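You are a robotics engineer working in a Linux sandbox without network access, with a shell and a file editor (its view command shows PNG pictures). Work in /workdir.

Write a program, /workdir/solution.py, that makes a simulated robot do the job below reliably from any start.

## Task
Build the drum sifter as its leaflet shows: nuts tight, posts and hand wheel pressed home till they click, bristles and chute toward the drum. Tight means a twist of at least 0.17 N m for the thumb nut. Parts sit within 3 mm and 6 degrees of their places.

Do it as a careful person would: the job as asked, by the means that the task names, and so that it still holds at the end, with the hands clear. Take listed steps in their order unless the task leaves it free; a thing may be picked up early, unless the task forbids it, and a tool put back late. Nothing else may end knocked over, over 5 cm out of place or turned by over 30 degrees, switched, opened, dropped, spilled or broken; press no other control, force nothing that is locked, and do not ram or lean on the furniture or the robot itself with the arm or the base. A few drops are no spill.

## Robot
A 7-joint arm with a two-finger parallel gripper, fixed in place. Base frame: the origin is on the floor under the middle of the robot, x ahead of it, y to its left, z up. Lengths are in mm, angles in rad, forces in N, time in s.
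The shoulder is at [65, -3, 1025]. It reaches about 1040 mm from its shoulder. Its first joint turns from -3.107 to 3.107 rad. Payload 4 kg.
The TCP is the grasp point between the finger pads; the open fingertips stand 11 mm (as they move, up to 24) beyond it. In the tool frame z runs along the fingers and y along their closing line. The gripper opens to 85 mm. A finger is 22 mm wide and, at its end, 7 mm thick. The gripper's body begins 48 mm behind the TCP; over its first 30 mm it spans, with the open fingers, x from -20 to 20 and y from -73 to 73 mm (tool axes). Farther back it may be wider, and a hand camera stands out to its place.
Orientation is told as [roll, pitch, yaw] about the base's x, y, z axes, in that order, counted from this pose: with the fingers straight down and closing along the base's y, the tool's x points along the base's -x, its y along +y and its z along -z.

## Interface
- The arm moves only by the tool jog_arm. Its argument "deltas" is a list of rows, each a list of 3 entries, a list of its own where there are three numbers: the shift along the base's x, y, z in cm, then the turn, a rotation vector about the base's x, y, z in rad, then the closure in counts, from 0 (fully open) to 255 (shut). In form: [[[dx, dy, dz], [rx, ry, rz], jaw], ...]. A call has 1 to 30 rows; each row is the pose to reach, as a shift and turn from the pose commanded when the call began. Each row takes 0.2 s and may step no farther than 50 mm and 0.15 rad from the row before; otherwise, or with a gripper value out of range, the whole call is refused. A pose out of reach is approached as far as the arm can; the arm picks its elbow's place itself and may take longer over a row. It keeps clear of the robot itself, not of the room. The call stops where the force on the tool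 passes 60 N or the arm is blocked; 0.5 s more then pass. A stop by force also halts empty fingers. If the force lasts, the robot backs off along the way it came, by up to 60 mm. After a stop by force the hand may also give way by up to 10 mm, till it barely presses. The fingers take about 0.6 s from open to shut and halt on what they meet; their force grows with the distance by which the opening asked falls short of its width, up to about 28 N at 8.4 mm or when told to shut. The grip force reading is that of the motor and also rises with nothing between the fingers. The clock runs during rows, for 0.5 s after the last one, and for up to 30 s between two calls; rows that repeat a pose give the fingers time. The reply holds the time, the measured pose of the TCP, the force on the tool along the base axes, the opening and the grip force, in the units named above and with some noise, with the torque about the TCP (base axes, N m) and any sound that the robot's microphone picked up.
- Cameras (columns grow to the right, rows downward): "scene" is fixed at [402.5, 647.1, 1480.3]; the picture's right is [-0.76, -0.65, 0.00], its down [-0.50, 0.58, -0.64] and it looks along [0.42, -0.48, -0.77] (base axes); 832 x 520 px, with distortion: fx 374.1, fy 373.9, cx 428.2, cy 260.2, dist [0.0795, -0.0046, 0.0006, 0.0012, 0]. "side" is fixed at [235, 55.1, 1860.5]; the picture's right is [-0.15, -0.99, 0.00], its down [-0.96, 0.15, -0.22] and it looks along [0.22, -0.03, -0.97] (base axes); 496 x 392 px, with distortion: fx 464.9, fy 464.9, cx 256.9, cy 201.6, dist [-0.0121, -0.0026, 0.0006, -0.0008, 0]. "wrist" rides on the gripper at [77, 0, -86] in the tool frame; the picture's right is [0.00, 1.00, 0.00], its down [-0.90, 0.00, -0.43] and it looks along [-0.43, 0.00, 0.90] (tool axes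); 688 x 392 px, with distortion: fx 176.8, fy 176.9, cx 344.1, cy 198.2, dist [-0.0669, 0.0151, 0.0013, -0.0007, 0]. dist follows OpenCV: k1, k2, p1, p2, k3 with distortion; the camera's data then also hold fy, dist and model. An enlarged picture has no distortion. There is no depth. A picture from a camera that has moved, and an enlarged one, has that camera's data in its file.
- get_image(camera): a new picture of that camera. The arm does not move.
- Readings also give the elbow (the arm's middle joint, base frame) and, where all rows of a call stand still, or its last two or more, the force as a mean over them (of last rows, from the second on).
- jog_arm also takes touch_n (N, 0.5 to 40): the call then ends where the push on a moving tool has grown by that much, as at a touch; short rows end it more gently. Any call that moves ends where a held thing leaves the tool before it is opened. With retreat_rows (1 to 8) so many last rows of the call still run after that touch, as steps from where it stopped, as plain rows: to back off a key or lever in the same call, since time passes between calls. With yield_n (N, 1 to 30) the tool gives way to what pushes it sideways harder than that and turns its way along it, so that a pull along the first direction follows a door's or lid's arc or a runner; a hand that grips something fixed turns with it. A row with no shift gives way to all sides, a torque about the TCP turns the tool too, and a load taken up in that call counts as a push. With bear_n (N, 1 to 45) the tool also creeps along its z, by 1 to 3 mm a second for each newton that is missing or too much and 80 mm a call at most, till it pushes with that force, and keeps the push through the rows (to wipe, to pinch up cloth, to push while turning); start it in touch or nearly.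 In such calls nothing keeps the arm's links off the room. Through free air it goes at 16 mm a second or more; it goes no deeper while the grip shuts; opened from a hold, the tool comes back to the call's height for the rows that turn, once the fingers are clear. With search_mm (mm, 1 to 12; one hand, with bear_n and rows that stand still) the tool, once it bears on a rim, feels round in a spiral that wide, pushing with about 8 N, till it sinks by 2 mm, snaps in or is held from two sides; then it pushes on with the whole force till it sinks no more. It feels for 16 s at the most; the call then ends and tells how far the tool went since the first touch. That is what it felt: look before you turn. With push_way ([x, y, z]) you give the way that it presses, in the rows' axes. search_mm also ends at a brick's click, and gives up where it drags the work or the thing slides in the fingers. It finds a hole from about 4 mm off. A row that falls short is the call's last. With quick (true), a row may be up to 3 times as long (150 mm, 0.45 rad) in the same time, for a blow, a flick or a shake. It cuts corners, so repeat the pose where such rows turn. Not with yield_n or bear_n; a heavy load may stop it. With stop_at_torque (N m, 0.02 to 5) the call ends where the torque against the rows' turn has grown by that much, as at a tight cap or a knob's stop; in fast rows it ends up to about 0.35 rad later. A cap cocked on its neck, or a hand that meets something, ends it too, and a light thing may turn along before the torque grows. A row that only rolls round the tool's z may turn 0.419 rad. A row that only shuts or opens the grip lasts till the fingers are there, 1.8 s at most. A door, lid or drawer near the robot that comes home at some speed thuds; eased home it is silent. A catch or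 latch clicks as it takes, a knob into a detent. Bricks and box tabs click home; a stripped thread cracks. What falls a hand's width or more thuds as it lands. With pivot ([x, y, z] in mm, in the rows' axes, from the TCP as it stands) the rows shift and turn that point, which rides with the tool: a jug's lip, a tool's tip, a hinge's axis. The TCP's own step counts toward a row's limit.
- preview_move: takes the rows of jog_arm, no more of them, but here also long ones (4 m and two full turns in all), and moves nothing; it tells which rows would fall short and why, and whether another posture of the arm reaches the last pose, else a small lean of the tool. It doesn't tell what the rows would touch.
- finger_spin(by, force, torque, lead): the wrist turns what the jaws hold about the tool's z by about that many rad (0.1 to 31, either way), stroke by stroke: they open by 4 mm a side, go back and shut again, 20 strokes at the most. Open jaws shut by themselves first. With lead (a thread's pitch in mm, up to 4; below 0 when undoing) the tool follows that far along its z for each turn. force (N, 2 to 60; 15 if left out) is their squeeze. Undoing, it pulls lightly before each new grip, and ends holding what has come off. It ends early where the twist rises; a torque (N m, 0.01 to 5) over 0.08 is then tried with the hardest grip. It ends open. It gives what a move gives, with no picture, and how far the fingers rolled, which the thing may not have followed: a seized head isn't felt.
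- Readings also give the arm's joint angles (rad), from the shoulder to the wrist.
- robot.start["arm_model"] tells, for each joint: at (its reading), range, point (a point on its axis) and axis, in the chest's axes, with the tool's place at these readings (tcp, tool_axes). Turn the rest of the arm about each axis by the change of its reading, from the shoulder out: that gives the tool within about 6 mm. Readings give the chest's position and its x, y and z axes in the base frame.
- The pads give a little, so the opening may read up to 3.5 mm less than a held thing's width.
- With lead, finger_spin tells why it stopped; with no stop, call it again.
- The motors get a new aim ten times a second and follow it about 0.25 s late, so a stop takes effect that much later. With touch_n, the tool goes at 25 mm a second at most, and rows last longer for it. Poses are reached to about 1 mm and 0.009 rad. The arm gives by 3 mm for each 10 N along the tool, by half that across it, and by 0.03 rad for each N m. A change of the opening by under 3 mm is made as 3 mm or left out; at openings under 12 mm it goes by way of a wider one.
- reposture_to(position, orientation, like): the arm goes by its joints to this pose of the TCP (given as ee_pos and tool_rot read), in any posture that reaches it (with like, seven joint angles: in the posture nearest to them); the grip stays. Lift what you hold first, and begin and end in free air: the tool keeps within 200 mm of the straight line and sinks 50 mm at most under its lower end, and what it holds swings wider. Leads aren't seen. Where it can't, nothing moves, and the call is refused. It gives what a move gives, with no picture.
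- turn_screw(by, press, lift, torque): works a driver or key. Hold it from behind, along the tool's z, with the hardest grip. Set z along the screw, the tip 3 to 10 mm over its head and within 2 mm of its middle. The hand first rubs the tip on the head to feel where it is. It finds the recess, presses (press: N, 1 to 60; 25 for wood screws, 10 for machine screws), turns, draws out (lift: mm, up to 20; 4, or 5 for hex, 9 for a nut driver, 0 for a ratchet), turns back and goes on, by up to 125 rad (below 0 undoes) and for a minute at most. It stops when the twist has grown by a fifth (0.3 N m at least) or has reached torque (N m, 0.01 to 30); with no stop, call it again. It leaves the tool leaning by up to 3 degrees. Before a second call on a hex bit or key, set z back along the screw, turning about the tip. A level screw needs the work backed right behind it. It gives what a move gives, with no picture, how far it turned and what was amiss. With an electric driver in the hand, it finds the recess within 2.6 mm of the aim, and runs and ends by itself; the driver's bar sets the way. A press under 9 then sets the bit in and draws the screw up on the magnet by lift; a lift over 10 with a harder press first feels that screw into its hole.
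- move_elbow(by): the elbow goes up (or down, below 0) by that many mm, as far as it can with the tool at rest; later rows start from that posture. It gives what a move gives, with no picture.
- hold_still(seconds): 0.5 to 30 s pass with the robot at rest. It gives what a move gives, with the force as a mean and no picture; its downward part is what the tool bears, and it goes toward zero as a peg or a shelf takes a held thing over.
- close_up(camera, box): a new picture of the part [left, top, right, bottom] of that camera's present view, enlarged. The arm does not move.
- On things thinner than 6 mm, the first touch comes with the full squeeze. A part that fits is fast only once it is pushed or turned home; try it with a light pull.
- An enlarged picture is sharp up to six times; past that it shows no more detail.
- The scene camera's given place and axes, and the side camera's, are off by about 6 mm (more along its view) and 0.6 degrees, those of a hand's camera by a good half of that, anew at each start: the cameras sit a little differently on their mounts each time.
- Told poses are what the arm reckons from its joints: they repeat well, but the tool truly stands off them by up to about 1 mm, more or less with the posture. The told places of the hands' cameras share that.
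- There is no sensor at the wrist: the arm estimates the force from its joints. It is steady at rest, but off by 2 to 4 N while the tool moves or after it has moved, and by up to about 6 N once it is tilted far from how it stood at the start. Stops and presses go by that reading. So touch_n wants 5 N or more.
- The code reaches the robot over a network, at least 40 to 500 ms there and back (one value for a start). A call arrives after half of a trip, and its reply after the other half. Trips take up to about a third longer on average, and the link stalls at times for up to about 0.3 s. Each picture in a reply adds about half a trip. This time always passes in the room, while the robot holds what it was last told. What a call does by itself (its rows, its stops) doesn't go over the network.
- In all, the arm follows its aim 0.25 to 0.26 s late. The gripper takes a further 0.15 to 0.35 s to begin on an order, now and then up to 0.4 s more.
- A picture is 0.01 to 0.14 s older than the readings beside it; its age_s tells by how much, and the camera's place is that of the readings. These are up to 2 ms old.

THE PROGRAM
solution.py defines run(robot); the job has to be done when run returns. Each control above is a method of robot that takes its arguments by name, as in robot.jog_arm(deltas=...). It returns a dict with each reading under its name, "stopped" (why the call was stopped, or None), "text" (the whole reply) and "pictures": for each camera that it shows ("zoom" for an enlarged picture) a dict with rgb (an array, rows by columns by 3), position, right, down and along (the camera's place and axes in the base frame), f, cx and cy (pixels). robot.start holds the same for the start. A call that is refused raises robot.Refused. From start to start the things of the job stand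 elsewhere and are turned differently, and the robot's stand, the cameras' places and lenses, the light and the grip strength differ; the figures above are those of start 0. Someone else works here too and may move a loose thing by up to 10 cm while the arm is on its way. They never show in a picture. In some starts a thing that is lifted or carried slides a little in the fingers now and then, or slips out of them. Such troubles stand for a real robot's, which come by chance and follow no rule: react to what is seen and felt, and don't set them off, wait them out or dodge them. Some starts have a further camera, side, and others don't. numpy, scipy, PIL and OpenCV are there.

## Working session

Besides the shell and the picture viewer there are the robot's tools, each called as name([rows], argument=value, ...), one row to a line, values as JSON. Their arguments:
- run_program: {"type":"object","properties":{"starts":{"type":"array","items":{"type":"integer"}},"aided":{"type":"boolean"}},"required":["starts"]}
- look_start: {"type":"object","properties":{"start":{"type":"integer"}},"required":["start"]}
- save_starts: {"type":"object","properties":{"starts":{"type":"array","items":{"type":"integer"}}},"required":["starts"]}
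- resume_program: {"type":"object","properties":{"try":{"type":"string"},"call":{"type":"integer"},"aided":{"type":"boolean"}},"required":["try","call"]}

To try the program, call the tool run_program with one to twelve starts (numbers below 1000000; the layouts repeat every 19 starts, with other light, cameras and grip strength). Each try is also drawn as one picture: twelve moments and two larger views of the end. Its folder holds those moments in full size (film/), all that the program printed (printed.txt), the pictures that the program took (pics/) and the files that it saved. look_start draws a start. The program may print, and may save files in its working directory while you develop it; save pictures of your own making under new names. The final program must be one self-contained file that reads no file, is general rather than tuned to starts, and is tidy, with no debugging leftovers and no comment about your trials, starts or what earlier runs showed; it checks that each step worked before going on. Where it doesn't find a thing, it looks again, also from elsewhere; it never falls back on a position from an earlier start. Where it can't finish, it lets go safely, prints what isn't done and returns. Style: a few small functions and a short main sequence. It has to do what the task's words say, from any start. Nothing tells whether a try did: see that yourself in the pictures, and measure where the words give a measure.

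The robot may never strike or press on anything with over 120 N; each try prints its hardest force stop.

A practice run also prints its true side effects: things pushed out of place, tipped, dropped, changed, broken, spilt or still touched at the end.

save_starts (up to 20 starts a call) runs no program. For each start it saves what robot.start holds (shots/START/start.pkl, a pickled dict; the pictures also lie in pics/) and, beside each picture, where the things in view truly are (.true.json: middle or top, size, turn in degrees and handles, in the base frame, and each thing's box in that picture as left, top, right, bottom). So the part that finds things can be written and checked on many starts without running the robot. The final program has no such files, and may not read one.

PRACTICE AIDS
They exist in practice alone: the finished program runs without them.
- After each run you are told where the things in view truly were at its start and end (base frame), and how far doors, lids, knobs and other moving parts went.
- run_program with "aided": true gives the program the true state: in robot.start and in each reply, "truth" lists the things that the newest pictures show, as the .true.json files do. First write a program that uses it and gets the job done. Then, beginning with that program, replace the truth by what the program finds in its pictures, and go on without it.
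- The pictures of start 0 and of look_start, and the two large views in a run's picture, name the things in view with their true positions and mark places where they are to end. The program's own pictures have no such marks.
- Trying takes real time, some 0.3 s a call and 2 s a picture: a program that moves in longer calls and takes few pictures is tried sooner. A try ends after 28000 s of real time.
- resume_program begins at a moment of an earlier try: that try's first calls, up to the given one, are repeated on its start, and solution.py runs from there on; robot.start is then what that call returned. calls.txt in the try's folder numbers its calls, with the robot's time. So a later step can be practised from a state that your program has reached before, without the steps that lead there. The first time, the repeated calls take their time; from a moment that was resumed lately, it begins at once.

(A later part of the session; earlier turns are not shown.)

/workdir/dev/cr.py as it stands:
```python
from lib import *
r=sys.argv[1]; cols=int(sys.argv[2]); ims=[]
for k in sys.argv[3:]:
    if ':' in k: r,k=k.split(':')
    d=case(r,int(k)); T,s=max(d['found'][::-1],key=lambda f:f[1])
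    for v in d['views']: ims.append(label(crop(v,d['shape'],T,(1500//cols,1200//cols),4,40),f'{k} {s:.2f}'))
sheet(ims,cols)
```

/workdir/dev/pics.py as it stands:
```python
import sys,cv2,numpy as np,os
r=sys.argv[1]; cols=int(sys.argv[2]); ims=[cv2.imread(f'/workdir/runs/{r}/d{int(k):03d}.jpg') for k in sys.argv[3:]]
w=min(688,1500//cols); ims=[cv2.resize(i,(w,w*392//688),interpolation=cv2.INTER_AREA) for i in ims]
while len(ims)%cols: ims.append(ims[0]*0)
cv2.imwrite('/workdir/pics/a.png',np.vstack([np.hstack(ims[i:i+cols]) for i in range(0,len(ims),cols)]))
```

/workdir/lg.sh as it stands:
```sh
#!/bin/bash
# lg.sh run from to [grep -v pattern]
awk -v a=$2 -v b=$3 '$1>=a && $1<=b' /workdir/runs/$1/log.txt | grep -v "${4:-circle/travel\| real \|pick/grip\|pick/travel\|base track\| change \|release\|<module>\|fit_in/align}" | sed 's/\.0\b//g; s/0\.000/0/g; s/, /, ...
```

```bash
cd /workdir; for s in 13 7 1 14; do echo == $s; grep -h "coarse\|fine\|support\|pads\|real" runs/018_start$s/log.txt | cut -c1-130 | sed -n '2,4p;$p'; grep "PART\|short\|snap\|feel\|offset\|LOST" runs/018_start$s/log.txt | sed 's/<.*>//; s/\[[-0-9., ]*\] F/F/; s/q \[[^]]*\]//; s/stopped in row.*//; s/  */ /g' | cut -c1-75 | awk '{printf "%s; ", $0} /PART/{printf "\n"}' | cut -c1-500; echo; done
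```

```text
== 13
  118 fine <-2.5 1.5 -4.6 | 0.002 0.004 -0.004> <525.5 43.8 740.0 | 0.000 0.000 -1.570>
  118 support 0.676
  118 found base pads [0.39] <547.2 150.8 976.8 | 2.559 0.426 -0.194> moved  pics [0]
  604 real 555 cpu 130 MB 526
 11 . survey/sweep F [0.4, -1.1, 0.3] w 85.2 out of reach, approached as fa;  118 found short pan None [0.49] moved pics [];  118 ==== PART post ; 
 156 offset post 369 -9.57 0;  186 short 1.06;  194 . fit_in/click F [-2.1, -1.3, 15.4] w 13.6 heard: snap;  196 ==== PART post ; 
 205 offset post 490 -9.82 2.11e-08;  231 short -0.209;  237 . fit_in/click F [-4.2, 0.6, 13.4] w 13.6 heard: snap;  240 ==== PART post ; 
 248 offset post 260 -9.55 0;  273 short 0.484;  280 . fit_in/click F [-3.9, -1.1, 15.3] w 13.6 heard: snap;  283 ==== PART post ; 
 292 offset post 240 -9.36 2.11e-08;  317 short 1.74;  325 . fit_in/click F [-4.5, -0.3, 14.8] w 13.6 heard: snap;  328 ==== PART brush ; 
 335 offset brush 263 -148 0.000471;  361 short -1.47;  369 offset brush 0.621 -3.59 0.113;  383 short -3.59;  392 offset brush 1.32 -3.67 0.137;  405 short -3.67;  414 offset brush 0.531 -6.29 0.207;  437 short -3.32;  446 offset brush 1.43 -3.16 0.00378;  460 short -3.16;  468 offset brush 1.52 -3.33 0.0485;  484 short -3.33;  494 offset brush 0.549 -2.99 0.149;  508 short -2.99;  516 offset brush 0.179 -3.68 0.23;  540 short -2.27;  548 offset brush 0.407 -3.1 0.156;  564 short -3.1;  576 off

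== 7
  103 fine <-4.9 2.1 -2.0 | -0.004 0.002 0.002> <525.2 93.4 739.9 | -0.000 0.000 -1.571>
  103 support 0.71
  103 found base pads [0.38] <505.2 200.8 973.1 | 2.419 0.916 -0.047> moved  pics [0]
  787 real 688 cpu 152 MB 539
 7 . survey/sweep F [0.8, 0.4, 0.1] w 85.2 out of reach, approached as far ;  103 found short pan None [0.57] moved pics [];  103 ==== PART long pan ; 
 139 offset long pan 171 -19.2 0.0599;  162 short 0.0275;  171 offset long pan 0.812 -0.567 0.00286;  171 ==== PART short pan ; 
 181 found short pan 98.1 [0.63, 0.63] moved [0.0, 1.2, -0.1] pics [11, 12];  181 offset short pan 209 -18.7 0.532;  189 found short pan hover [0.68] moved [0.4, -0.5, 0.8] pics [13];  208 short 8.11;  214 . lay/feel F [0.2, 0.3, 1.5] w 2.8 went: [-2.3, 3.2, -6.3] ;  216 short 1.61;  226 found short pan 98.1 [0.63, 0.63] moved [0.8, -0.7, -2.3] pics [19, 20;  226 offset short pan 2.97 -0.344 0.000306;  226 ==== PART post ; 
 234 offset post 370 -9.58 1.49e-08;  263 short 0.0112;  279 offset post 0.732 1.12 0;  292 short 1.12;  299 . fit_in/click F [-3.6, 1.2, 14.2] w 14 heard: snap;  302 ==== PART post ; 
 309 offset post 443 -9.8 0;  334 short 0.0117;  340 . fit_in/click F [-2.3, -1.3, 16.2] w 14 heard: snap;  344 ==== PART post ; 
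 350 offset post 410 -9.96 2.11e-08;  374 short 0.204;  381 . fit_in/click F [-2.3, 1.5, 15.1] w 14 heard: snap;  384 ==== PART post ; 
 390 offset post 141 -10.5 0;  416 short 0.603;  423 . fit_in/click F [-2.8, 1.3, 16.1] w 13.6 heard: snap;  427 ==== PART brush ; 
 433 offset brush 455 -158 1.76;  458 short -3;  469 offset brush 0.369 -3.39 0.15;  482 short -3.39;  492 offset brush 0.0435 -3.76 0.218;  517 short -3.63;  526 offset brush 1.11 -2.39 0.0695;  526 ==== PART hopper ; 
 534 offset hopper 271 -146 1.69;  563 short -0.575;  572 offset hopper 1.13 -1.41 0.133;  585 short -1.61;  593 offset hopper 1.4 -1.36 0.132;  606 short -1.46;  614 offset hopper 1.48 -1.54 0.146;  629 short -1.64;  636 offset hopper 0.103 -1.45 0.154;  654 short -1.55;  662 offset hopper 1.32 -1.85 0.225;  688 short -0.597;  695 offset hopper 0.861 -1.7 0.184;  708 short -1.7;  716 offset hopper 0.303 -2.36 0.224;  740 short 0.0162;  747 offset hopper 0.987 -1.25 0.132;  760 short -1.35;  767

== 1
  122 fine <5.7 2.4 -3.8 | -0.004 -0.003 -0.001> <523.3 194.5 739.1 | 0.000 0.000 -1.572>
  122 support 0.637
  122 found base pads [0.44] <500.5 301.4 970.3 | 2.422 0.911 -0.050> moved  pics [0]
  767 real 683 cpu 155 MB 520
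 9 . survey/sweep F [1.5, 0.8, -0.9] w 85.1 out of reach, approached as far;  122 found short pan None [0.57] moved pics [];  122 ==== PART long pan ; 
 162 offset long pan 172 -19.6 0.00219;  192 short 1.47;  202 offset long pan 1.98 -0.348 0.00124;  202 ==== PART short pan ; 
 210 found short pan 98.1 [0.56, 0.56] moved [0.9, 0.1, -1.6] pics [11, 12];  210 offset short pan 154 -18.3 1.53;  216 found short pan hover [0.65] moved [-0.3, 0.8, 0.5] pics [13];  238 short 2.19;  246 found short pan 98.1 [0.57, 0.57] moved [-0.8, 1.1, -2.3] pics [19, 20;  246 offset short pan 1.22 0.754 0.0395;  246 ==== PART post ; 
 257 offset post 470 -9.13 2.11e-08;  286 short 0.673;  303 offset post 0.956 1.4 2.11e-08;  317 short 1.4;  334 offset post 1.19 0.297 1.49e-08;  348 short 0.297;  365 offset post 0.777 1.21 0.00801;  378 short 1.41;  395 offset post 1.04 1.1 0;  409 short 1;  425 offset post 0.733 1.33 0;  439 short 1.33;  456 offset post 0.789 1.39 0;  469 short 1.29;  506 offset post 1.03 -1 0;  519 short -1.1;  525 . fit_in/click F [-3.0, -1.0, 14.9] w 14.1 heard: snap;  529 ==== PART post ; 
 536 offset post 396 -10.6 0;  565 short 0.174;  573 . fit_in/click F [-2.5, -3.1, 15.9] w 13.7 heard: snap;  577 ==== PART post ; 
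 583 offset post 361 -9.16 0;  610 short 0.521;  618 . fit_in/click F [-3.9, -1.8, 14.3] w 14.1 heard: snap;  621 ==== PART post ; 
 629 offset post 140 -9.26 1.49e-08;  656 short -2.46;  662 . fit_in/click F [-3.7, 1.4, 14.3] w 14.1 heard: snap;  666 ==== PART brush ; 
 673 offset brush 279 -152 2.85;  682 offset brush 278 -153 2.85;  690 offset brush 279 -152 2.85;  699 offset brush 279 -152 2.85;  707 offset brush 279 -152 2.84;  716 offset brush 278 -152 2.83;  724 offset brush 278 -153 2.96;  733 offset brush 278 -154 2.97;  740 offset brush 279 -158 2.77;  749 offset brush 280 -158 2.79; 

== 14
  121 fine <1.0 5.0 -0.9 | 0.004 0.000 0.006> <575.7 146.1 740.2 | -0.000 0.000 -1.569>
  121 support 0.729
  121 found base pads [0.44] <555.0 255.4 973.4 | 2.421 0.909 -0.052> moved  pics [0]
  835 real 716 cpu 147 MB 504
 11 . survey/sweep F [0.8, 1.0, -1.0] w 85.2 out of reach, approached as fa;  121 found short pan None [0.65] moved pics [];  121 ==== PART post ; 
 158 offset post 459 -9.81 0;  185 short 0.781;  202 offset post 0.525 1.07 3.65e-08;  215 short 1.07;  232 offset post 0.541 1.57 2.58e-08;  245 short 1.57;  262 offset post 0.612 1.17 0;  275 short 1.17;  292 offset post 0.724 1.07 0;  308 short 0.971;  313 . fit_in/click F [-5.9, -5.8, 16.7] w 14 heard: snap;  317 ==== PART post ; 
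 326 offset post 434 -9.42 0;  355 short 1.55;  363 . fit_in/click F [-6.0, -2.5, 15.6] w 13.6 heard: snap;  366 ==== PART post ; 
 373 offset post 298 -9.12 0;  399 short 1.42;  407 . fit_in/click F [-3.8, -1.5, 12.9] w 14 heard: snap;  410 ==== PART post ; 
 418 offset post 328 -9.13 0;  445 short 1.94;  453 . fit_in/click F [-3.2, -1.2, 13.8] w 14 heard: snap;  457 ==== PART brush ; 
 463 offset brush 289 -149 0.0859;  484 LOST brush ;  494 offset brush 291 -152 0.093;  527 short -3.59;  535 offset brush 0.824 -2.19 0.000508;  535 ==== PART hopper ; 
 545 offset hopper 357 -147 1.44;  639 short 4.98;  649 offset hopper 173 -126 0.273;  678 short -0.258;  686 offset hopper 1.31 -1.74 0.177;  701 short -1.84;  710 offset hopper 1.11 -2.02 0.231;  735 short -0.419;  744 offset hopper 1.46 -1.47 0.142;  758 short -1.57;  767 offset hopper 0.533 -1.67 0.15;  782 short -1.77;  790 offset hopper 1.07 -1.52 0.206;  818 short 8.56;  824 . lay/feel F [-0.7, 0.1, -0.5] w 58 went: [0.7, 2.2, -11.3] ;  825 short -3.04;  833 offset hopper 1.18 -0.708 0.00
```

```bash
cd /workdir && ./lg.sh 018_start7 427 640 "travel\| real \|grip\|base track\| change \|release\|<module>\|align\|goal" 150 | head -70
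```

```text
  427 ==== PART brush <0 68 157.5 | 0 0 0>
  433 found brush 118 [0.74,0.74] <714.1 -353.5 739.3 | 0 0 2.952> moved [-0.7,0,-0.4] pics [53,54]
  433 offset brush 455 -158 1.76
  433 plan 14.9 w 44 gc 2 lean [15,15] q [[0.1,0.9,-0.4,0.9],[0.3,1.1,-1.7,1.4]]
  439 found brush hover [0.75] <713.8 -353.4 739.1 | 0 0 2.952> moved [-0.3,0.1,-0.2] pics [55]
  443   . pick [704.4,-339.1,790.4] F [-0.3,0.5,-0.7] w 56.4 q [0,-0.2,0.9,0.4] 
  444   . pick [711.6,-339.5,767.2] F [-0.3,0.1,-0.2] w 56.4 q [0,-0.2,0.9,0.4] 
  452 hold 0 0.64/0.55 <-1.1 -0.1 0.5 | -0.006 -0.004 -0> pic 57
  454 hold 0 0.66/0.57 <-0 0.4 -0 | -0.005 0.002 -0.001> pic 59
  458   . lay/advance [580.2,90.2,922.8] F [0.8,0.6,2.5] w 44 q [-0.5,0.1,1.1,1.4] 
  458 short -3
  469 found brush 118 [0.63,0.64] <594.5 93.2 896 | 0.115 -0.120 -1.563> moved [0,-0.5,-0.5] pics [61,62]
  469 offset brush 0.369 -3.39 0.15
  469 plan 0.384 w 44 gc 0 lean [8.6,0] q [[-0,0.9,1.8,1.6],[-0,1.1,1.7,1.4]]
  475 found brush hover [0.65] <594.5 93 896.8 | 0.115 -0.120 -1.565> moved [-0,-0.2,0.8] pics [63]
  478   . pick [574.4,93.4,945.3] F [-0.5,0.3,1] w 56.8 q [0.5,-0.2,1,-1.5] 
  480   . pick [577.8,92.9,918.9] F [-0.9,0.4,1.1] w 56.8 q [0.5,-0.3,0.9,-1.5] 
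  482   . lay/advance [577.5,93.1,919.4] F [-0.9,0.3,1.2] w 44.8 q [0.5,-0.3,0.9,-1.5] 
  482 short -3.39
  492 found brush 118 [0.54,0.62] <594.5 93 896.6 | 0.165 -0.177 -1.564> moved [-0,0.1,-1.1] pics [65,66]
  492 offset brush 0.0435 -3.76 0.218
  492 plan 0.406 w 44 gc 0 lean [12.5,0] q [[-0.1,0.8,-1.3,1.7],[-0,1.1,-1.4,1.4]]
  500 found brush hover [0.65] <590.5 93 913.4 | 2.104 2.102 0.222> moved [-0.1,-0.2,-0.8] pics [67]
  503   . pick [570.7,93.1,941.9] F [-0.2,0.6,0.5] w 56 q [-0.6,0.4,0.9,1] 
  505   . pick [576,93,917.8] F [-1,0.5,0.1] w 56 q [-0.5,0.5,0.8,1] 
  511 hold 0 0.63/0.53 <0.6 0.5 0.4 | -0 0.005 0.001> pic 69
  513 hold 0 0.64/0.55 <-0.4 -0.3 0 | -0.003 0.002 -0.001> pic 71
  517   . lay/advance [579.8,94.1,920.1] F [-0.8,0.6,-0.4] w 44 q [-0.4,0.3,1.1,1.2] 
  517 short -3.63
  526 found brush 118 [0.66,0.67] <592.2 94.6 913.9 | 2.185 2.185 0.074> moved [-0.1,0.2,1.2] pics [73,74]
  526 offset brush 1.11 -2.39 0.0695
  526 ==== PART hopper <-108 0 167.5 | 0 0 0>
  534 found hopper 116 [0.33,0.64] <302.1 355.1 760.9 | 0.011 -0.576 0.037> moved [-0.5,0.2,0.3] pics [75,76]
  534 offset hopper 271 -146 1.69
  534 plan 10.8 w 58 gc 0 lean [18,15] q [[-0.8,0.4,1.9,2.1],[0.3,1,1.7,1.6]]
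  542 found hopper hover [0.72] <301.5 355 761 | 0.010 -0.576 0.033> moved [-0.6,-0.1,0.1] pics [77]
  546   . pick [277.4,353.6,813] F [-0.5,-0.7,0.1] w 70.8 q [0.3,0.3,0.4,-1.4] 
  548   . pick [284.5,354.8,790.4] F [-0.4,0.8,-0.2] w 70.8 q [0.3,0.3,0.3,-1.4] 
  556 hold 0 0.71/0.60 <2.2 -0.9 -1 | -0.003 -0.002 -0.002> pic 79
  558 hold 0 0.71/0.60 <-0.2 0.3 -0.1 | 0.001 -0.002 0> pic 81
  563   . lay/advance [525.4,201.6,940.6] F [0.4,0.8,0.2] w 58 q [0.5,-0.6,1.1,-1.4] stopped in row 13 TOUCH
  563 short -0.575
  572 found hopper 116 [0.69,0.56] <526.3 200.6 906 | 0.101 0.108 -1.568> moved [0.4,-0.7,-1.2] pics [83,84]
  572 offset hopper 1.13 -1.41 0.133
  572 plan 0.598 w 58 gc 0 lean [7.6,0] q [[0.1,1.1,1.8,1.5],[-0,1.1,2,1.5]]
  577 found hopper hover [0.63] <526.2 200.8 905.7 | 0.101 0.108 -1.567> moved [-0.1,0.2,-0.4] pics [85]
  581   . pick [526.4,193.3,963.2] F [0.6,0.6,-0.3] w 70 q [0.3,-0.3,1.2,-1.7] 
  582   . pick [526.6,196.2,938.2] F [0.3,0.8,-0.6] w 70 q [0.3,-0.3,1.1,-1.7] 
  585   . lay/advance [526.4,196.3,938.6] F [-3.2,1,4.6] w 58 q [0.3,-0.3,1.1,-1.7] 
  585 short -1.61
  593 found hopper 116 [0.69,0.69] <526.4 200.5 906.1 | 0.101 0.106 -1.567> moved [0.1,-0.2,0.6] pics [87,88]
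  593 offset hopper 1.4 -1.36 0.132
  593 plan 0.397 w 58 gc 0 lean [7.6,0] q [[0.1,1.1,1.8,1.5],[-0,1.1,2,1.5]]
  598 found hopper hover [0.63] <526.2 201.1 905.8 | 0.101 0.106 -1.567> moved [-0.1,0.5,-0.2] pics [89]
  601   . pick [525.8,193.7,963.3] F [0.8,0.6,-0.2] w 70 q [0.3,-0.3,1.2,-1.7] 
  603   . pick [525.9,196.9,939] F [0.9,0.6,0.6] w 70 q [0.3,-0.3,1.1,-1.7] 
  606   . lay/advance [526.1,196.6,939.3] F [-1,0,5.6] w 58 q [0.3,-0.3,1.1,-1.7] 
  606 short -1.46
  614 found hopper 116 [0.68,0.68] <526.4 200.4 905.9 | 0.112 0.117 -1.566> moved [0.4,-0.7,0.1] pics [91,92]
  614 offset hopper 1.48 -1.54 0.146
  614 plan 0.536 w 58 gc 0 lean [8.4,0] q [[0.2,1.1,-1.3,1.5],[-0,1.1,-1.2,1.5]]
  621 found hopper hover [0.7] <525.8 200.1 905.6 | 0.112 0.117 -1.569> moved [-0.6,-0.3,-0.3] pics [93]
  624   . pick [526,191.3,962.7] F [1.3,-0.3,0] w 70 q [-0.4,0.1,1.1,1.2] 
  626   . pick [525.7,195.3,938.7] F [1.1,-0.5,-0.8] w 70 q [-0.4,0.1,1.1,1.1] 
  629   . lay/advance [525.8,195.5,939] F [0.1,-0.4,2.4] w 58 q [-0.4,0.1,1.1,1.1] 
  629 short -1.64
  636 found hopper 116 [0.68,0.68] <525.7 200.6 906 | 0.123 0.119 -1.566> moved [0.1,0.5,0.5] pics [95,96]
  636 offset hopper 0.103 -1.45 0.154
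  636 plan 0.727 w 58 gc 0 lean [8.8,0] q [[0.2,1,1.8,1.5],[-0,1.1,2,1.5]]
```

View /workdir/runs/018_start7/film.png

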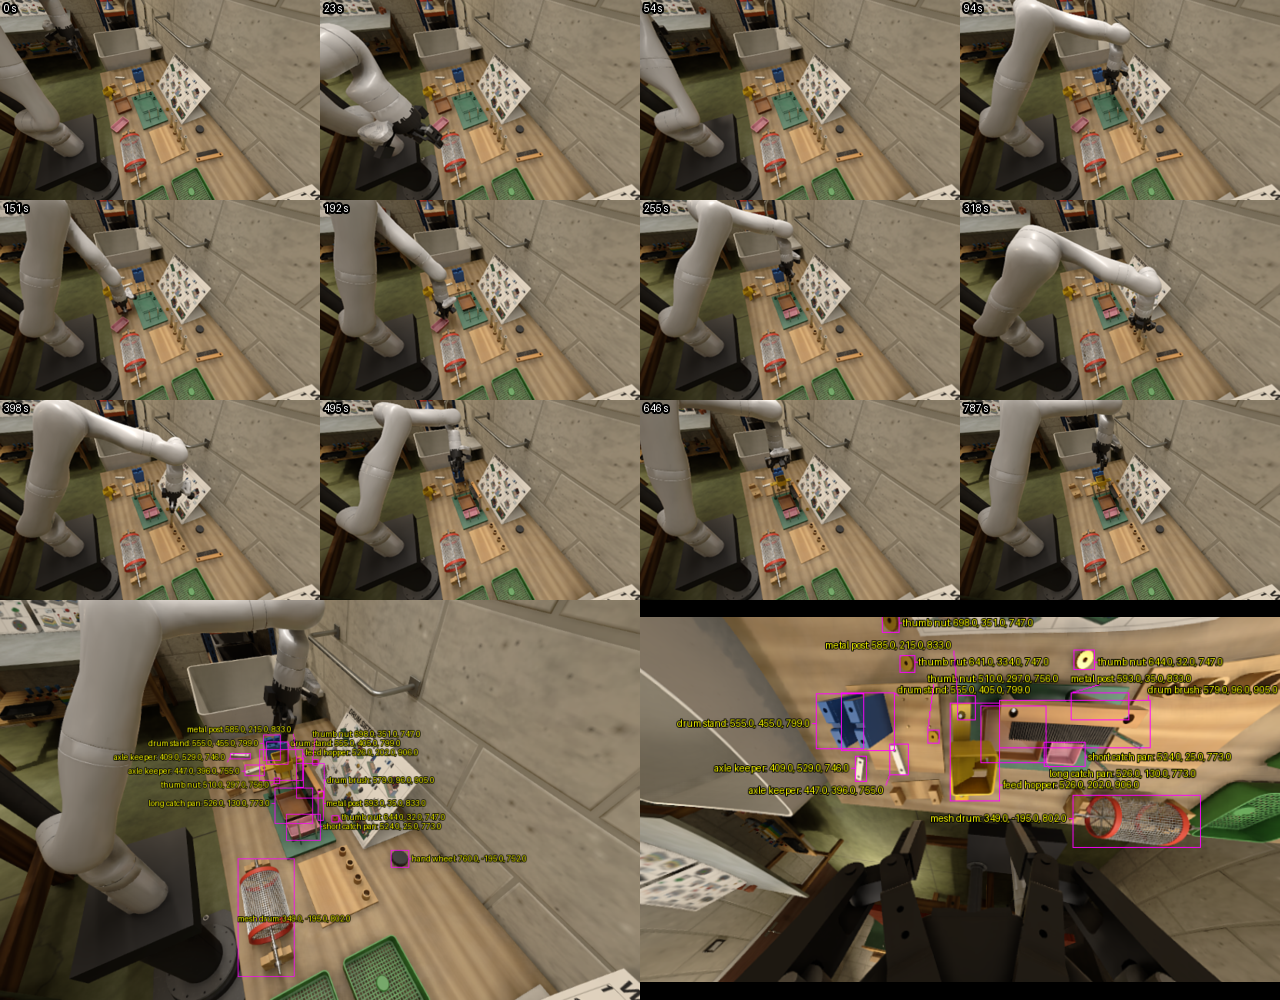

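```bash
cd /workdir/dev && OMP_NUM_THREADS=1 python3 cr.py 018_start7 3 61 73 83
```

```text
(no output)
```

View /workdir/pics/a.png

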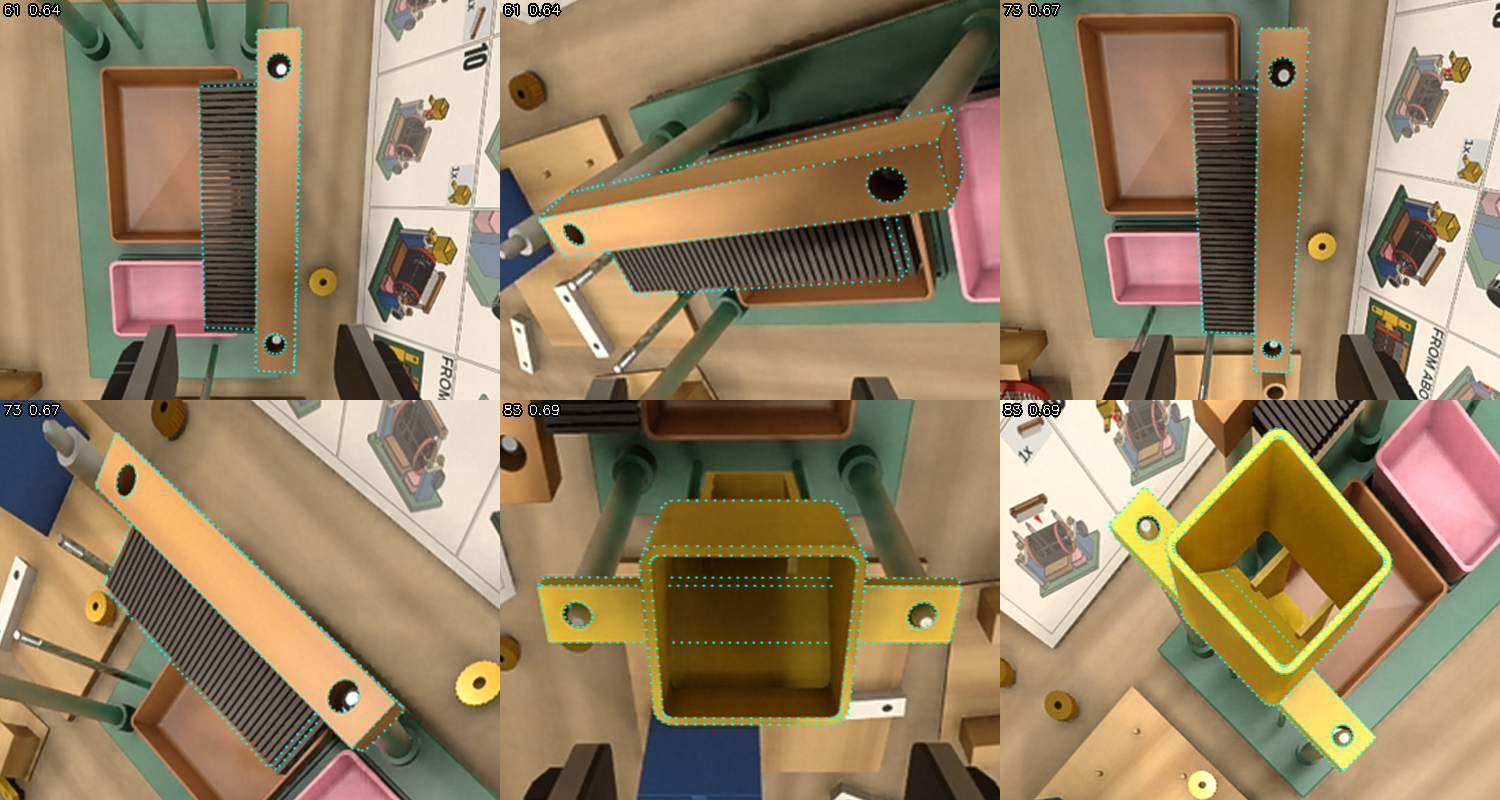

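```bash
cd /workdir && for r in runs/00[2-5]*; do echo $r $(ls $r/pics | grep -c png) $(ls $r | grep -v "film\|pics\|calls\|printed\|solution" | head -5); done; ls runs/003_start0/pics | head -40 | tr '\n' ' '; ls runs/002_start0/pics | head -40| tr '\n' ' '
```

```text
runs/002_start0 6 leaf.pkl leaf.png leafs.pkl leafs.png leafz.pkl
runs/003_start0 13 leaf.pkl leaf.png z00.pkl z00.png z01.pkl
runs/004_start0 32 base0.pkl base0.png base1.pkl base1.png base2.pkl
runs/005_start0 42 base0.pkl base0.png base1.pkl base1.png base2.pkl
000_scene.json 000_scene.png 000_side.json 000_side.png 000_wrist.json 000_wrist.png 003_wrist.json 003_wrist.png 005_zoom.json 005_zoom.png 006_zoom.json 006_zoom.png 007_zoom.json 007_zoom.png 008_zoom.json 008_zoom.png 009_zoom.json 009_zoom.png 010_zoom.json 010_zoom.png 011_zoom.json 011_zoom.png 012_zoom.json 012_zoom.png 013_zoom.json 013_zoom.png 000_scene.json 000_scene.png 000_side.json 000_side.png 000_wrist.json 000_wrist.png 004_wrist.json 004_wrist.png 005_zoom.json 005_zoom.png 006_zoom.json 006_zoom.png 
```

```bash
cd /workdir/runs/003_start0/pics && python3 -c "
import cv2,numpy as np
ims=[cv2.resize(cv2.imread('%03d_zoom.png'%k),(344,196),interpolation=cv2.INTER_AREA) for k in range(5,14)]
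cv2.imwrite('/workdir/pics/a.png',np.vstack([np.hstack(ims[i:i+3]) for i in (0,3,6)]))"
```

```text
(no output)
```

View /workdir/pics/a.png

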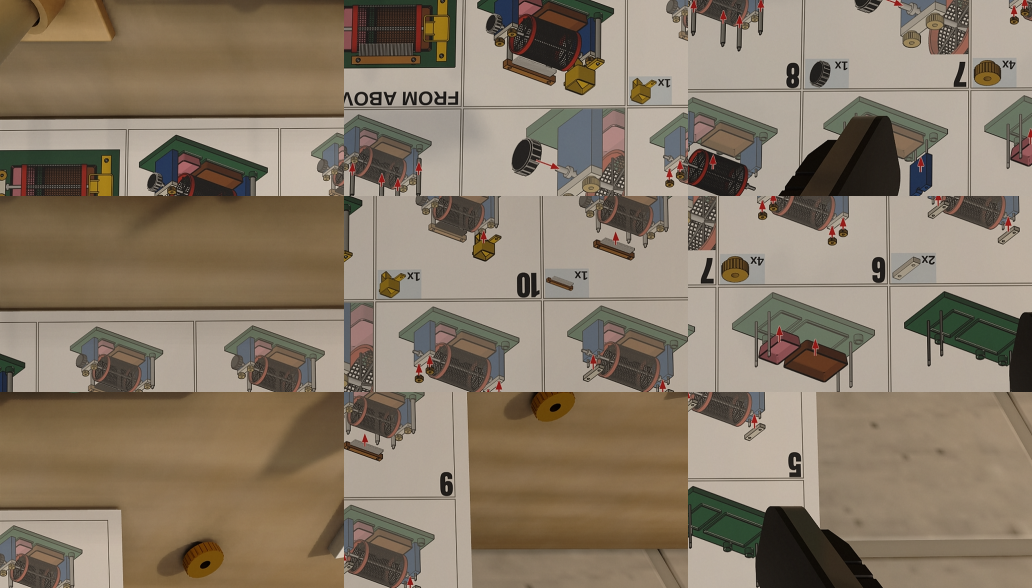

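```bash
cd /workdir/runs/003_start0/pics && python3 -c "
import cv2,numpy as np
a=cv2.imread('006_zoom.png')[:230,:570][::-1,::-1]; b=cv2.imread('009_zoom.png')[:230,60:630][::-1,::-1]; c=cv2.imread('005_zoom.png')[262:,:570][::-1,::-1]
im=np.vstack([c,a,b]); cv2.imwrite('/workdir/pics/a.png',cv2.resize(np.clip(im*1.35,0,255).astype('u1'),None,fx=2.2,fy=2.2,interpolation=cv2.INTER_CUBIC))"
```

```text
(no output)
```

View /workdir/pics/a.png

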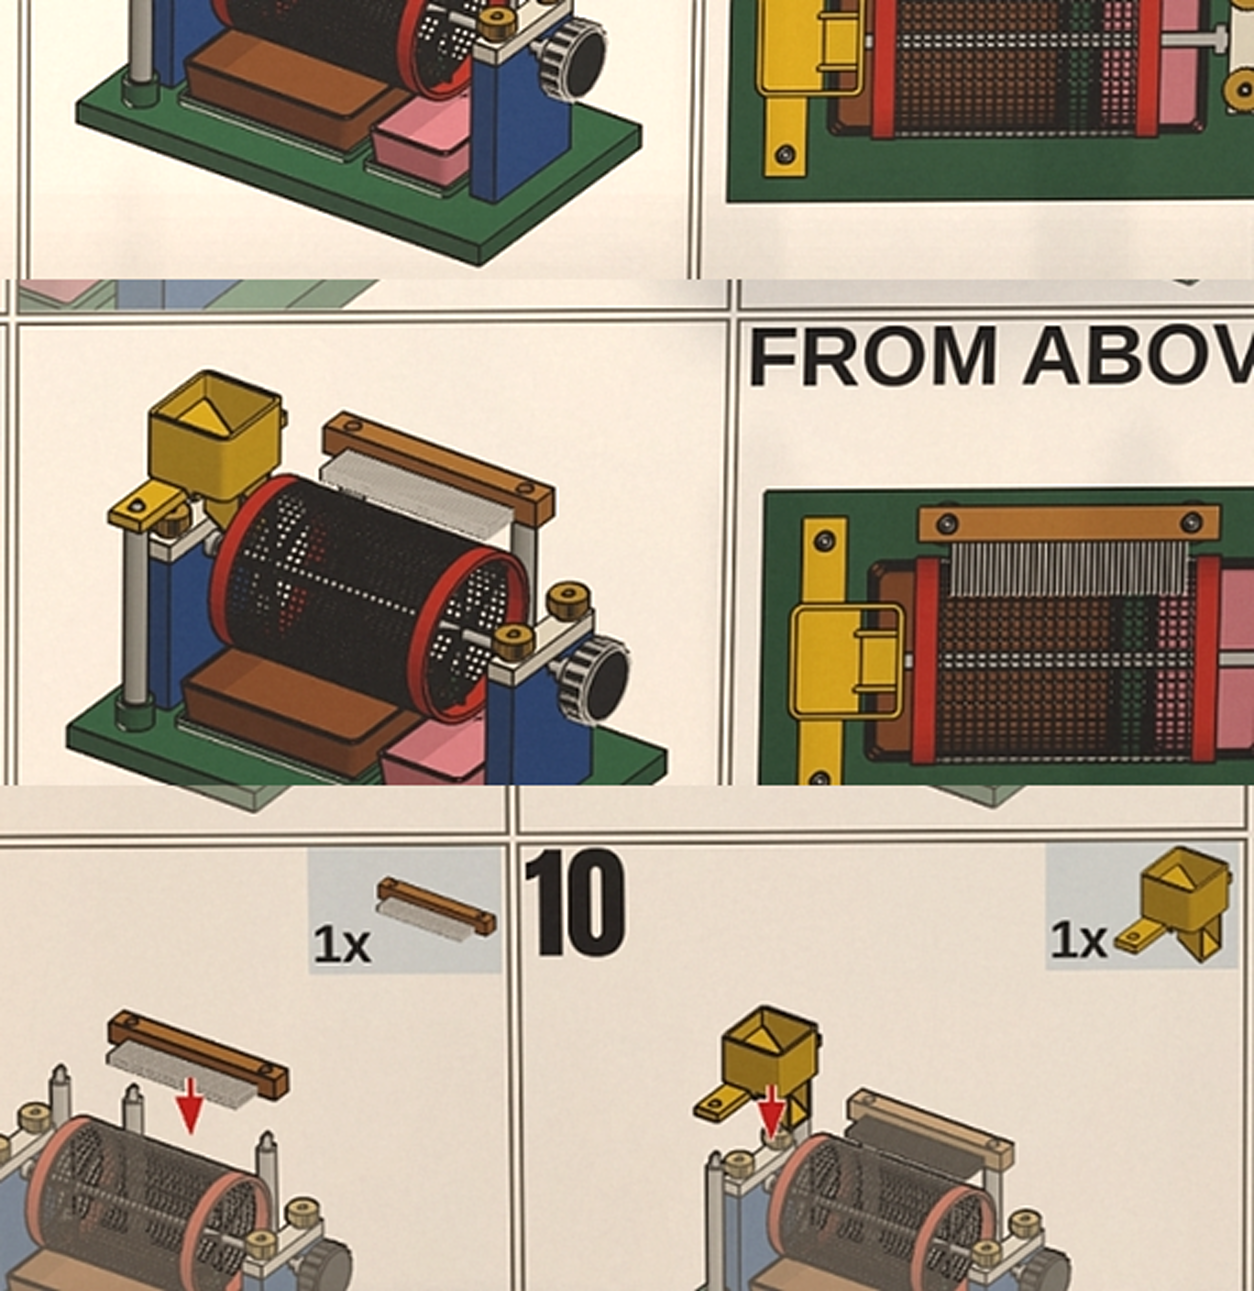

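```bash
cd /workdir && grep "click" runs/018_start1/log.txt | sed -n '1,14p;50,58p' | cut -c1-110; ./lg.sh 018_start1 666 692 XXX 170 | grep -v circle | head; ./lg.sh 018_start14 463 495 "circle" 150| head -30; ./lg.sh 018_start14 545 645 "circle\|track" 130| head -40
```

```text
  287   . fit_in/click [584.5, 314.8, 874.1] F [-1.5, -0.2, 1.6] w 14.1 q [-0.0, 0.0, 1.2, -0.3] 
  288   . fit_in/click [584.6, 314.8, 874.1] F [-1.9, -0.2, 4.4] w 14.1 q [-0.0, 0.0, 1.2, -0.3] 
  289   . fit_in/click [584.8, 314.8, 874.0] F [-2.2, -0.6, 6.0] w 14.1 q [-0.0, 0.0, 1.2, -0.3] 
  290   . fit_in/click [585.2, 314.6, 873.9] F [-1.7, -0.3, 7.7] w 14.1 q [-0.0, 0.0, 1.2, -0.3] 
  292   . fit_in/click [585.1, 314.6, 873.8] F [-1.4, -0.3, 8.9] w 14.1 q [-0.0, 0.0, 1.2, -0.3] 
  293   . fit_in/click [585.1, 314.6, 873.8] F [-1.6, -0.5, 11.7] w 14.1 q [-0.0, 0.0, 1.2, -0.3] 
  294   . fit_in/click [585.5, 314.7, 873.7] F [-1.9, -0.8, 12.7] w 14.1 q [-0.0, 0.0, 1.2, -0.3] 
  318   . fit_in/click [585.0, 315.3, 873.1] F [-1.8, -1.5, 3.8] w 14.1 q [-0.1, 0.1, 1.2, 0.2] 
  319   . fit_in/click [585.1, 315.4, 873.0] F [-2.1, -1.7, 5.1] w 14.1 q [-0.1, 0.1, 1.2, 0.2] 
  320   . fit_in/click [585.0, 315.1, 873.0] F [-2.0, -1.3, 6.1] w 14.1 q [-0.1, 0.1, 1.2, 0.2] 
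  321   . fit_in/click [585.5, 315.5, 872.9] F [-2.7, -2.0, 8.4] w 14.1 q [-0.1, 0.1, 1.2, 0.2] 
  322   . fit_in/click [585.5, 315.5, 872.9] F [-2.8, -2.1, 9.6] w 14.1 q [-0.1, 0.1, 1.2, 0.2] 
  323   . fit_in/click [586.0, 316.0, 872.8] F [-3.1, -2.1, 12.2] w 14.1 q [-0.1, 0.1, 1.2, 0.2] 
  324   . fit_in/click [586.0, 316.7, 872.6] F [-2.5, -2.3, 12.8] w 14.1 q [-0.1, 0.1, 1.2, 0.2] 
  520   . fit_in/click [584.9, 314.6, 871.9] F [-1.3, -0.6, 5.5] w 14.1 q [0.0, -0.0, 1.2, 0.2] 
  521   . fit_in/click [585.4, 314.7, 871.7] F [-2.5, -0.8, 8.8] w 14.1 q [0.0, -0.0, 1.2, 0.2] 
  522   . fit_in/click [585.2, 314.8, 871.7] F [-2.1, -1.2, 10.0] w 14.1 q [0.0, -0.0, 1.2, 0.2] 
  523   . fit_in/click [585.7, 315.2, 871.6] F [-2.6, -1.2, 12.6] w 14.1 q [0.0, -0.0, 1.2, 0.2] 
  524   . fit_in/click [585.9, 315.3, 871.5] F [-2.2, -0.7, 13.6] w 14.1 q [0.0, -0.0, 1.2, 0.2] 
  525   . fit_in/click [585.6, 315.3, 870.6] F [-3.0, -1.0, 14.9] w 14.1 q [0.0, -0.0, 1.2, 0.2] heard: snap
  566   . fit_in/click [466.3, 315.3, 871.3] F [-1.4, 0.2, 3.0] w 13.7 q [-0.2, 0.2, 1.0, -0.5] 
  567   . fit_in/click [466.4, 315.4, 871.3] F [-1.9, -0.2, 6.3] w 13.7 q [-0.2, 0.2, 1.0, -0.5] 
  568   . fit_in/click [466.6, 315.5, 871.2] F [-2.3, -0.5, 8.1] w 13.7 q [-0.2, 0.2, 1.0, -0.5] 
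  666   . <module>/release [592.2,130.1,912.8] F [-0.5,-0.1,-2.4] w 20.9 q [0.4,-0.3,1.2,-1.3] 
  666 ==== PART brush <0 68 157.5 | 0 0 0>
  666 real 616 cpu 138 MB 520
  670   . travel/straighten [502,-33.1,837.6] F [-0.4,1,-2.2] w 20.9 q [0.3,-0.2,1.5,-1.3] out of reach,approached as far as the arm can: row 1
  673 found brush 118 [0.6,0.6] <444.2 -56.1 741.2 | -0.221 -0.231 1.579> moved [-0.6,-0.1,-0.5] pics [84,85]
  673 offset brush 279 -152 2.85
  673 plan 1.01e+03 w 44 gc 0 lean [22,15] q [[-1.9,0.3,-2.8,2.3],[0.3,1.1,-1.5,1.4]]
  673 plan 1.01e+03 w 44 gc 0 lean [16.5,0] q [[2.3,0.1,-0.9,2.3],[-0,0.5,-1.6,2]]
  682 found brush 118 [0.61,0.61] <444.5 -55.8 740.6 | -0.226 -0.236 1.580> moved [0.2,0.4,-0.5] pics [86,87]
  682 offset brush 278 -153 2.85
  463 found brush 118 [0.7,0.7] <569.8 -134 748.9 | 0 0 -1.656> moved [0,-0.1,1.8] pics [45,46]
  463 offset brush 289 -149 0.0859
  463 plan 10 w 44 gc 0 lean [0,0] q [[0,0.7,-1.7,1.6],[-0,1.3,-1.3,1.1]]
  466   . pick/grip [555.6,-137.9,854.1] F [-0.8,1.4,0] w 56.4 q [0.3,-0.5,1,-1.2] 
  473   . pick/travel [556.7,-132.8,859.1] F [-1,1.4,-1] w 56.4 q [-0.5,0.4,1,1.4] 
  473 found brush hover [0.72] <570 -135.4 747.8 | 0 0 -1.658> moved [0.2,-1.3,-1.1] pics [47]
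  476   . pick [557.6,-134.1,797.7] F [0.7,-0.8,-0.5] w 56.4 q [-0.4,0.4,0.8,1.4] 
  478   . pick [556.8,-134.6,773.7] F [1.2,0.2,-0.1] w 56.4 q [-0.4,0.4,0.8,1.4] 
  480   . pick/grip [557.4,-134.6,774] F [1.1,1.1,-1.1] w 44 q [-0.4,0.4,0.8,1.4] 
  481   . <module> [556.8,-134.5,808.7] F [-0.9,1.5,-1.6] w 44 q [-0.5,0.4,0.9,1.4] 
  481 goal 0144
  484   . travel/straighten [556.9,-134.7,808.9] F [-1,1.3,-1.4] w 0 q [-0.1,0.1,0.8,1.7] out of reach,approached as far as the arm can: row 1
  484   . align/travel [556.9,-134.6,816.7] F [0.5,0.4,-1.2] w 0 q [-0.1,0.1,0.8,1.7] stopped in row 1: the held thing left the tool
  484 LOST brush <569.9 -135.4 740.3 | 0.002 -0 -1.656>
  486   . release/grip [556.9,-134.6,816.8] F [0.4,0.5,-1.1] w 51.6 q [-0.1,0.1,0.8,1.7] 
  488   . <module>/release [556.7,-134.3,866.8] F [-0.9,0.8,-1.9] w 51.6 q [-0.1,0,1,1.7] 
  494 found brush 118 [0.65,0.64] <570.9 -135.8 745.9 | 0 0 -1.663> moved [1,-0.3,5.6] pics [48,49]
  494 offset brush 291 -152 0.093
  494 plan 10.5 w 44 gc 0 lean [0,0] q [[0,0.7,1.4,1.6],[-0,1.3,1.8,1.1]]
  545 found hopper 116 [0.61,0.61] <407.5 568.7 760.3 | -0.730 -0.085 -2.851> moved [-0.7,-0.3,1.1] pics [58,59]
  545 offset hopper 357 -147 1.44
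  545 plan 9.51 w 58 gc 0 lean [1.3,30] q [[-0,1.2,0.8,0.8],[0.6,1,-1.7,1.4]]
  548   . pick/grip [359.7,574.2,844.4] F [-1,-0.3,0.3] w 70.8 q [-0.1,0.6,1.4,0] 
  552   . pick/travel [419.2,571.1,875.2] F [-0.3,0.1,-1.1] w 70.8 q [-0.1,0.1,1.4,-0.8] 
  552 found hopper hover [0.63] <407 567.8 759.7 | -0.730 -0.085 -2.851> moved [-0.5,-0.9,-0.6] pics [60]
  555   . pick [419,570.6,814.3] F [-0.6,0.5,-1.6] w 70.8 q [-0.1,0.1,1.3,-0.8] 
  557   . pick [418.3,570.6,789.7] F [0,-0.6,0.5] w 70.8 q [-0.1,0.1,1.2,-0.9] 
  559   . pick/grip [419.1,570.1,790.1] F [-1.3,-0.2,-0.3] w 58 q [-0.1,0.1,1.2,-0.9] 
  561   . <module> [418.3,570.6,825.5] F [-0.7,0.1,-3.3] w 58 q [-0.1,0.1,1.2,-0.9] 
  561 goal 2.25
  565   . align/travel [577,250.4,977.3] F [0.2,2,-1.5] w 58 q [-0.8,0,1,1.2] 
  567   . travel/straighten [576.9,250.5,977.2] F [1.3,1.4,-1.5] w 58 q [-0.4,-0.3,1.1,1.4] out of reach,approached as far as the 
  574 found base 226 [0.5,0.5] <575.6 145.8 740 | 0 0 -1.572> moved [-0.2,-1.1,-0.3] pics [62,63]
  574 goal 2.25
  580   . align/travel [575.1,250.2,977.1] F [1.2,0.7,-0.2] w 58 q [-0.4,-0.3,1.1,1.5] 
  587 found base 226 [0.5,0.5] <575.6 146.1 739.9 | 0 0 -1.573> moved [-0,0.3,-0] pics [65,66]
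  587 goal 2.25
  593   . align/travel [576.1,250.9,976.6] F [0.7,1.8,-1.5] w 58 q [-0.4,-0.4,1,1.5] 
  601 found base 226 [0.51,0.5] <575.7 145.6 740.2 | 0 -0 -1.572> moved [0.2,-0.5,0.3] pics [68,69]
  601 goal 2.25
  607   . align/travel [575.8,250.1,977.5] F [0.6,1.8,-0.5] w 58 q [-0.3,-0.4,1.1,1.5] 
  614 found base 226 [0.5,0.5] <575.5 145.9 740 | 0 0 -1.574> moved [-0.2,0.3,-0.2] pics [71,72]
  614 goal 2.25
  620   . align/travel [576.2,249.8,976.9] F [1.1,2,-2.4] w 58 q [-0.3,-0.4,1.1,1.5] 
  627 found base 226 [0.5,0.5] <575.4 145.8 740.1 | 0 0 -1.573> moved [-0.1,-0.1,0.1] pics [74,75]
  627 goal 4.18
  634   . park/travel [402.8,249.3,841.8] F [0.2,2,-1.4] w 58 q [-0.4,-0.5,0.6,1.9] 
  634 hold 1 0.48/0.52 <-3.9 1.3 5.8 | 0.006 0.021 0.007> pic 76
  635   . park [401.7,248.8,838.9] F [0.2,2.6,-2.4] w 58 q [-0.4,-0.5,0.6,1.9] 
  639   . park/advance [402.6,248.6,820.9] F [-0.4,0.8,-0.6] w 58 q [-0.4,-0.5,0.5,2] stopped in row 14 TOUCH
  639 short 4.98
  640   . release/grip [402.1,248.6,821] F [0.5,1.4,-0.7] w 64.8 q [-0.4,-0.5,0.5,2] 
  642   . <module>/release [405.8,234.1,867.6] F [0.6,2.8,-3.5] w 64.8 q [-0.4,-0.5,0.7,1.9] 
  644   . travel/straighten [406.3,234.7,867.6] F [0.8,1.1,-2.6] w 64.8 q [-0.3,-0.6,0.7,2] out of reach,approached as far as the 
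```

```bash
cd /workdir && ./lg.sh 018_start7 139 226 "travel\|grip\|<module>\|PART\|real" 140 | grep -v "\. pick"; ./lg.sh 018_start1 162 246 "travel\|grip\|<module>\|PART\|real" 140 | grep "plan\|hold\|change\|lay"; cd dev; python3 pics.py 018_start7 3 14 15 17 18 19 20; cp ../pics/a.png ../pics/b.png;  python3 pics.py 018_start14 2 61 64
```

```text
  139 found long pan 119 [0.43,0.43] <364.7 187.7 738.6 | 0 0 -1.511> moved [-0.1,0.5,-0.2] pics [1,2]
  139 offset long pan 171 -19.2 0.0599
  139 plan 5.78 w 3 gc 0 lean [7.6,7.6] q [[0.4,0.3,-0.2,2.3],[0.2,0.7,-0.1,1.8]]
  145 found long pan hover [0.68] <364.5 188 739.7 | 0 0 -1.505> moved [-0.2,0.2,1] pics [3]
  153 goal 0.123
  156 found base track [0.57] <525.4 93.7 740.1 | -0.002 -0.001 -1.569> moved [0.3,0.4,0.3] pics [4]
  156 hold 0 0.56/0.48 <0.2 1.3 -0.5 | 0.002 -0.001 -0.006> pic 5
  156 change <0.1 -1.7 0.3 | -0.004 0 0.005>
  157   . fit_in/align [524.7,70.1,813.8] F [-0.1,0.3,-0.3] w 2.8 q [-0,-0.2,0.7,0] 
  157 found base track [0.59] <525.5 93.5 740.2 | -0.001 -0.001 -1.570> moved [0.1,-0.1,0.3] pics [6]
  157 hold 0 0.65/0.55 <0.1 -0.2 -0.1 | 0.014 -0.004 0.004> pic 7
  157 change <-0.1 0.1 0 | -0.014 0.004 -0.003>
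  159   . fit_in/align [524,69.2,814.3] F [0.4,0.4,-0.9] w 2.8 q [-0,-0.1,0.7,0] 
  162   . lay/advance [524.7,69.2,793.8] F [0.6,-0.3,0.4] w 2.8 q [-0,-0.2,0.7,0] stopped in row 13 TOUCH
  162 short 0.0275
  165 found base track [0.69] <525.3 93.6 740.1 | -0.002 0 -1.571> moved [-0.1,0.2,0.2] pics [8]
  171 found long pan 119 [0.64,0.63] <525.5 128.8 757.3 | 0 -0 1.574> moved [-0.2,-0.6,-1.3] pics [9,10]
  171 offset long pan 0.812 -0.567 0.00286
  181 found short pan 98.1 [0.63,0.63] <316.8 33.2 739.2 | 0 -0 2.103> moved [0,1.2,-0.1] pics [11,12]
  181 offset short pan 209 -18.7 0.532
  181 plan 11.2 w 3 gc 0 lean [7.6,7.6] q [[-0.1,0.5,1.3,2.2],[-0,0.4,-1.5,2.1]]
  189 found short pan hover [0.68] <317.3 32.7 740 | 0 0 -1.041> moved [0.4,-0.5,0.8] pics [13]
  196 goal 0.99
  203 found base track [0.42] <525.5 93.4 739.8 | -0 -0 -1.569> moved [0.2,-0.2,-0.1] pics [14]
  203 hold 0 0.60/0.52 <-2.2 -0.3 -1.6 | -0 -0.017 -0> pic 15
  203 change <1.6 0.6 1.7 | 0.001 0.017 -0.002>
  204   . fit_in/align [476.8,23.3,812.4] F [-1.2,0.5,0.8] w 2.8 q [-0.4,0.4,0.4,1.1] 
  204 found base track [0.27] <525.2 93.9 740 | -0 -0 -1.571> moved [-0.3,0.5,0.1] pics [16]
  204 hold 0 0.60/0.51 <0.5 0 -0.2 | 0 -0 -0.001> pic 17
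  204 change <0.1 -0.5 -0 | -0 -0 0.004>
  206   . fit_in/align [475.9,24.2,812.1] F [-1,0.6,0.5] w 2.8 q [-0.3,0.4,0.4,1.1] 
  208   . lay/advance [475.9,23.2,800.6] F [-0.8,0.2,1.5] w 2.8 q [-0.3,0.4,0.4,1.1] stopped in row 9 TOUCH
  208 short 8.11
  214   . lay/feel [473.7,26.5,794.1] F [0.2,0.3,1.5] w 2.8 q [-0.3,0.5,0.4,1.1] went: [-2.3,3.2,-6.3] stopped in row 3: it sank and bears a
  216   . lay/advance [473.7,26.5,794.1] F [-0.1,0.1,1.1] w 2.8 q [-0.3,0.5,0.4,1.1] stopped in row 3 TOUCH
  216 short 1.61
  218 found base track [0.58] <525.7 93.4 739.7 | -0 0 -1.570> moved [0.5,-0.5,-0.2] pics [18]
  226 found short pan 98.1 [0.63,0.63] <523.7 23.6 757.5 | -0 -0 -1.570> moved [0.8,-0.7,-2.3] pics [19,20]
  226 offset short pan 2.97 -0.344 0306
  162 plan 5.17 w 3 gc 0 lean [16.8,16.8] q [[-0.4,0.7,-0.2,2],[-0.4,0.8,-0.6,1.7]]
  186 hold 0 0.51/0.44 <-0.1 -0.9 -1 | -0.014 -0.012 -0.003> pic 5
  186 change <1 1.4 0.4 | 0.016 0.010 0.003>
  188 hold 0 0.54/0.46 <-0 0.2 -1 | -0.010 -0.013 0.001> pic 7
  188 change <-0.2 0.5 0.8 | 0.009 0.014 -0.001>
  192   . lay/advance [476.2,234.9,793.1] F [-1.4,-0.7,0.4] w 2.7 q [-0.3,0.6,0.9,0.4] stopped in row 13 TOUCH
  210 plan 7.09 w 3 gc 0 lean [7.6,7.6] q [[0.1,0.6,-1.3,2],[0.2,0.7,-0.1,1.8]]
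  231 hold 0 0.61/0.52 <-0.8 1.2 -0.1 | 0.003 0 0.007> pic 15
  231 change <1.8 0.4 -0.4 | -0.001 -0.002 -0.010>
  233 hold 0 0.62/0.52 <-0.1 -0.3 -0.7 | -0.001 0.002 0.003> pic 17
  233 change <0.3 -0.1 0.2 | 0.001 -0.002 -0.002>
  238   . lay/advance [525.1,93.5,796] F [0.4,0.6,0.6] w 2.7 q [0.1,-0.3,0.7,0.1] stopped in row 13 TOUCH
```

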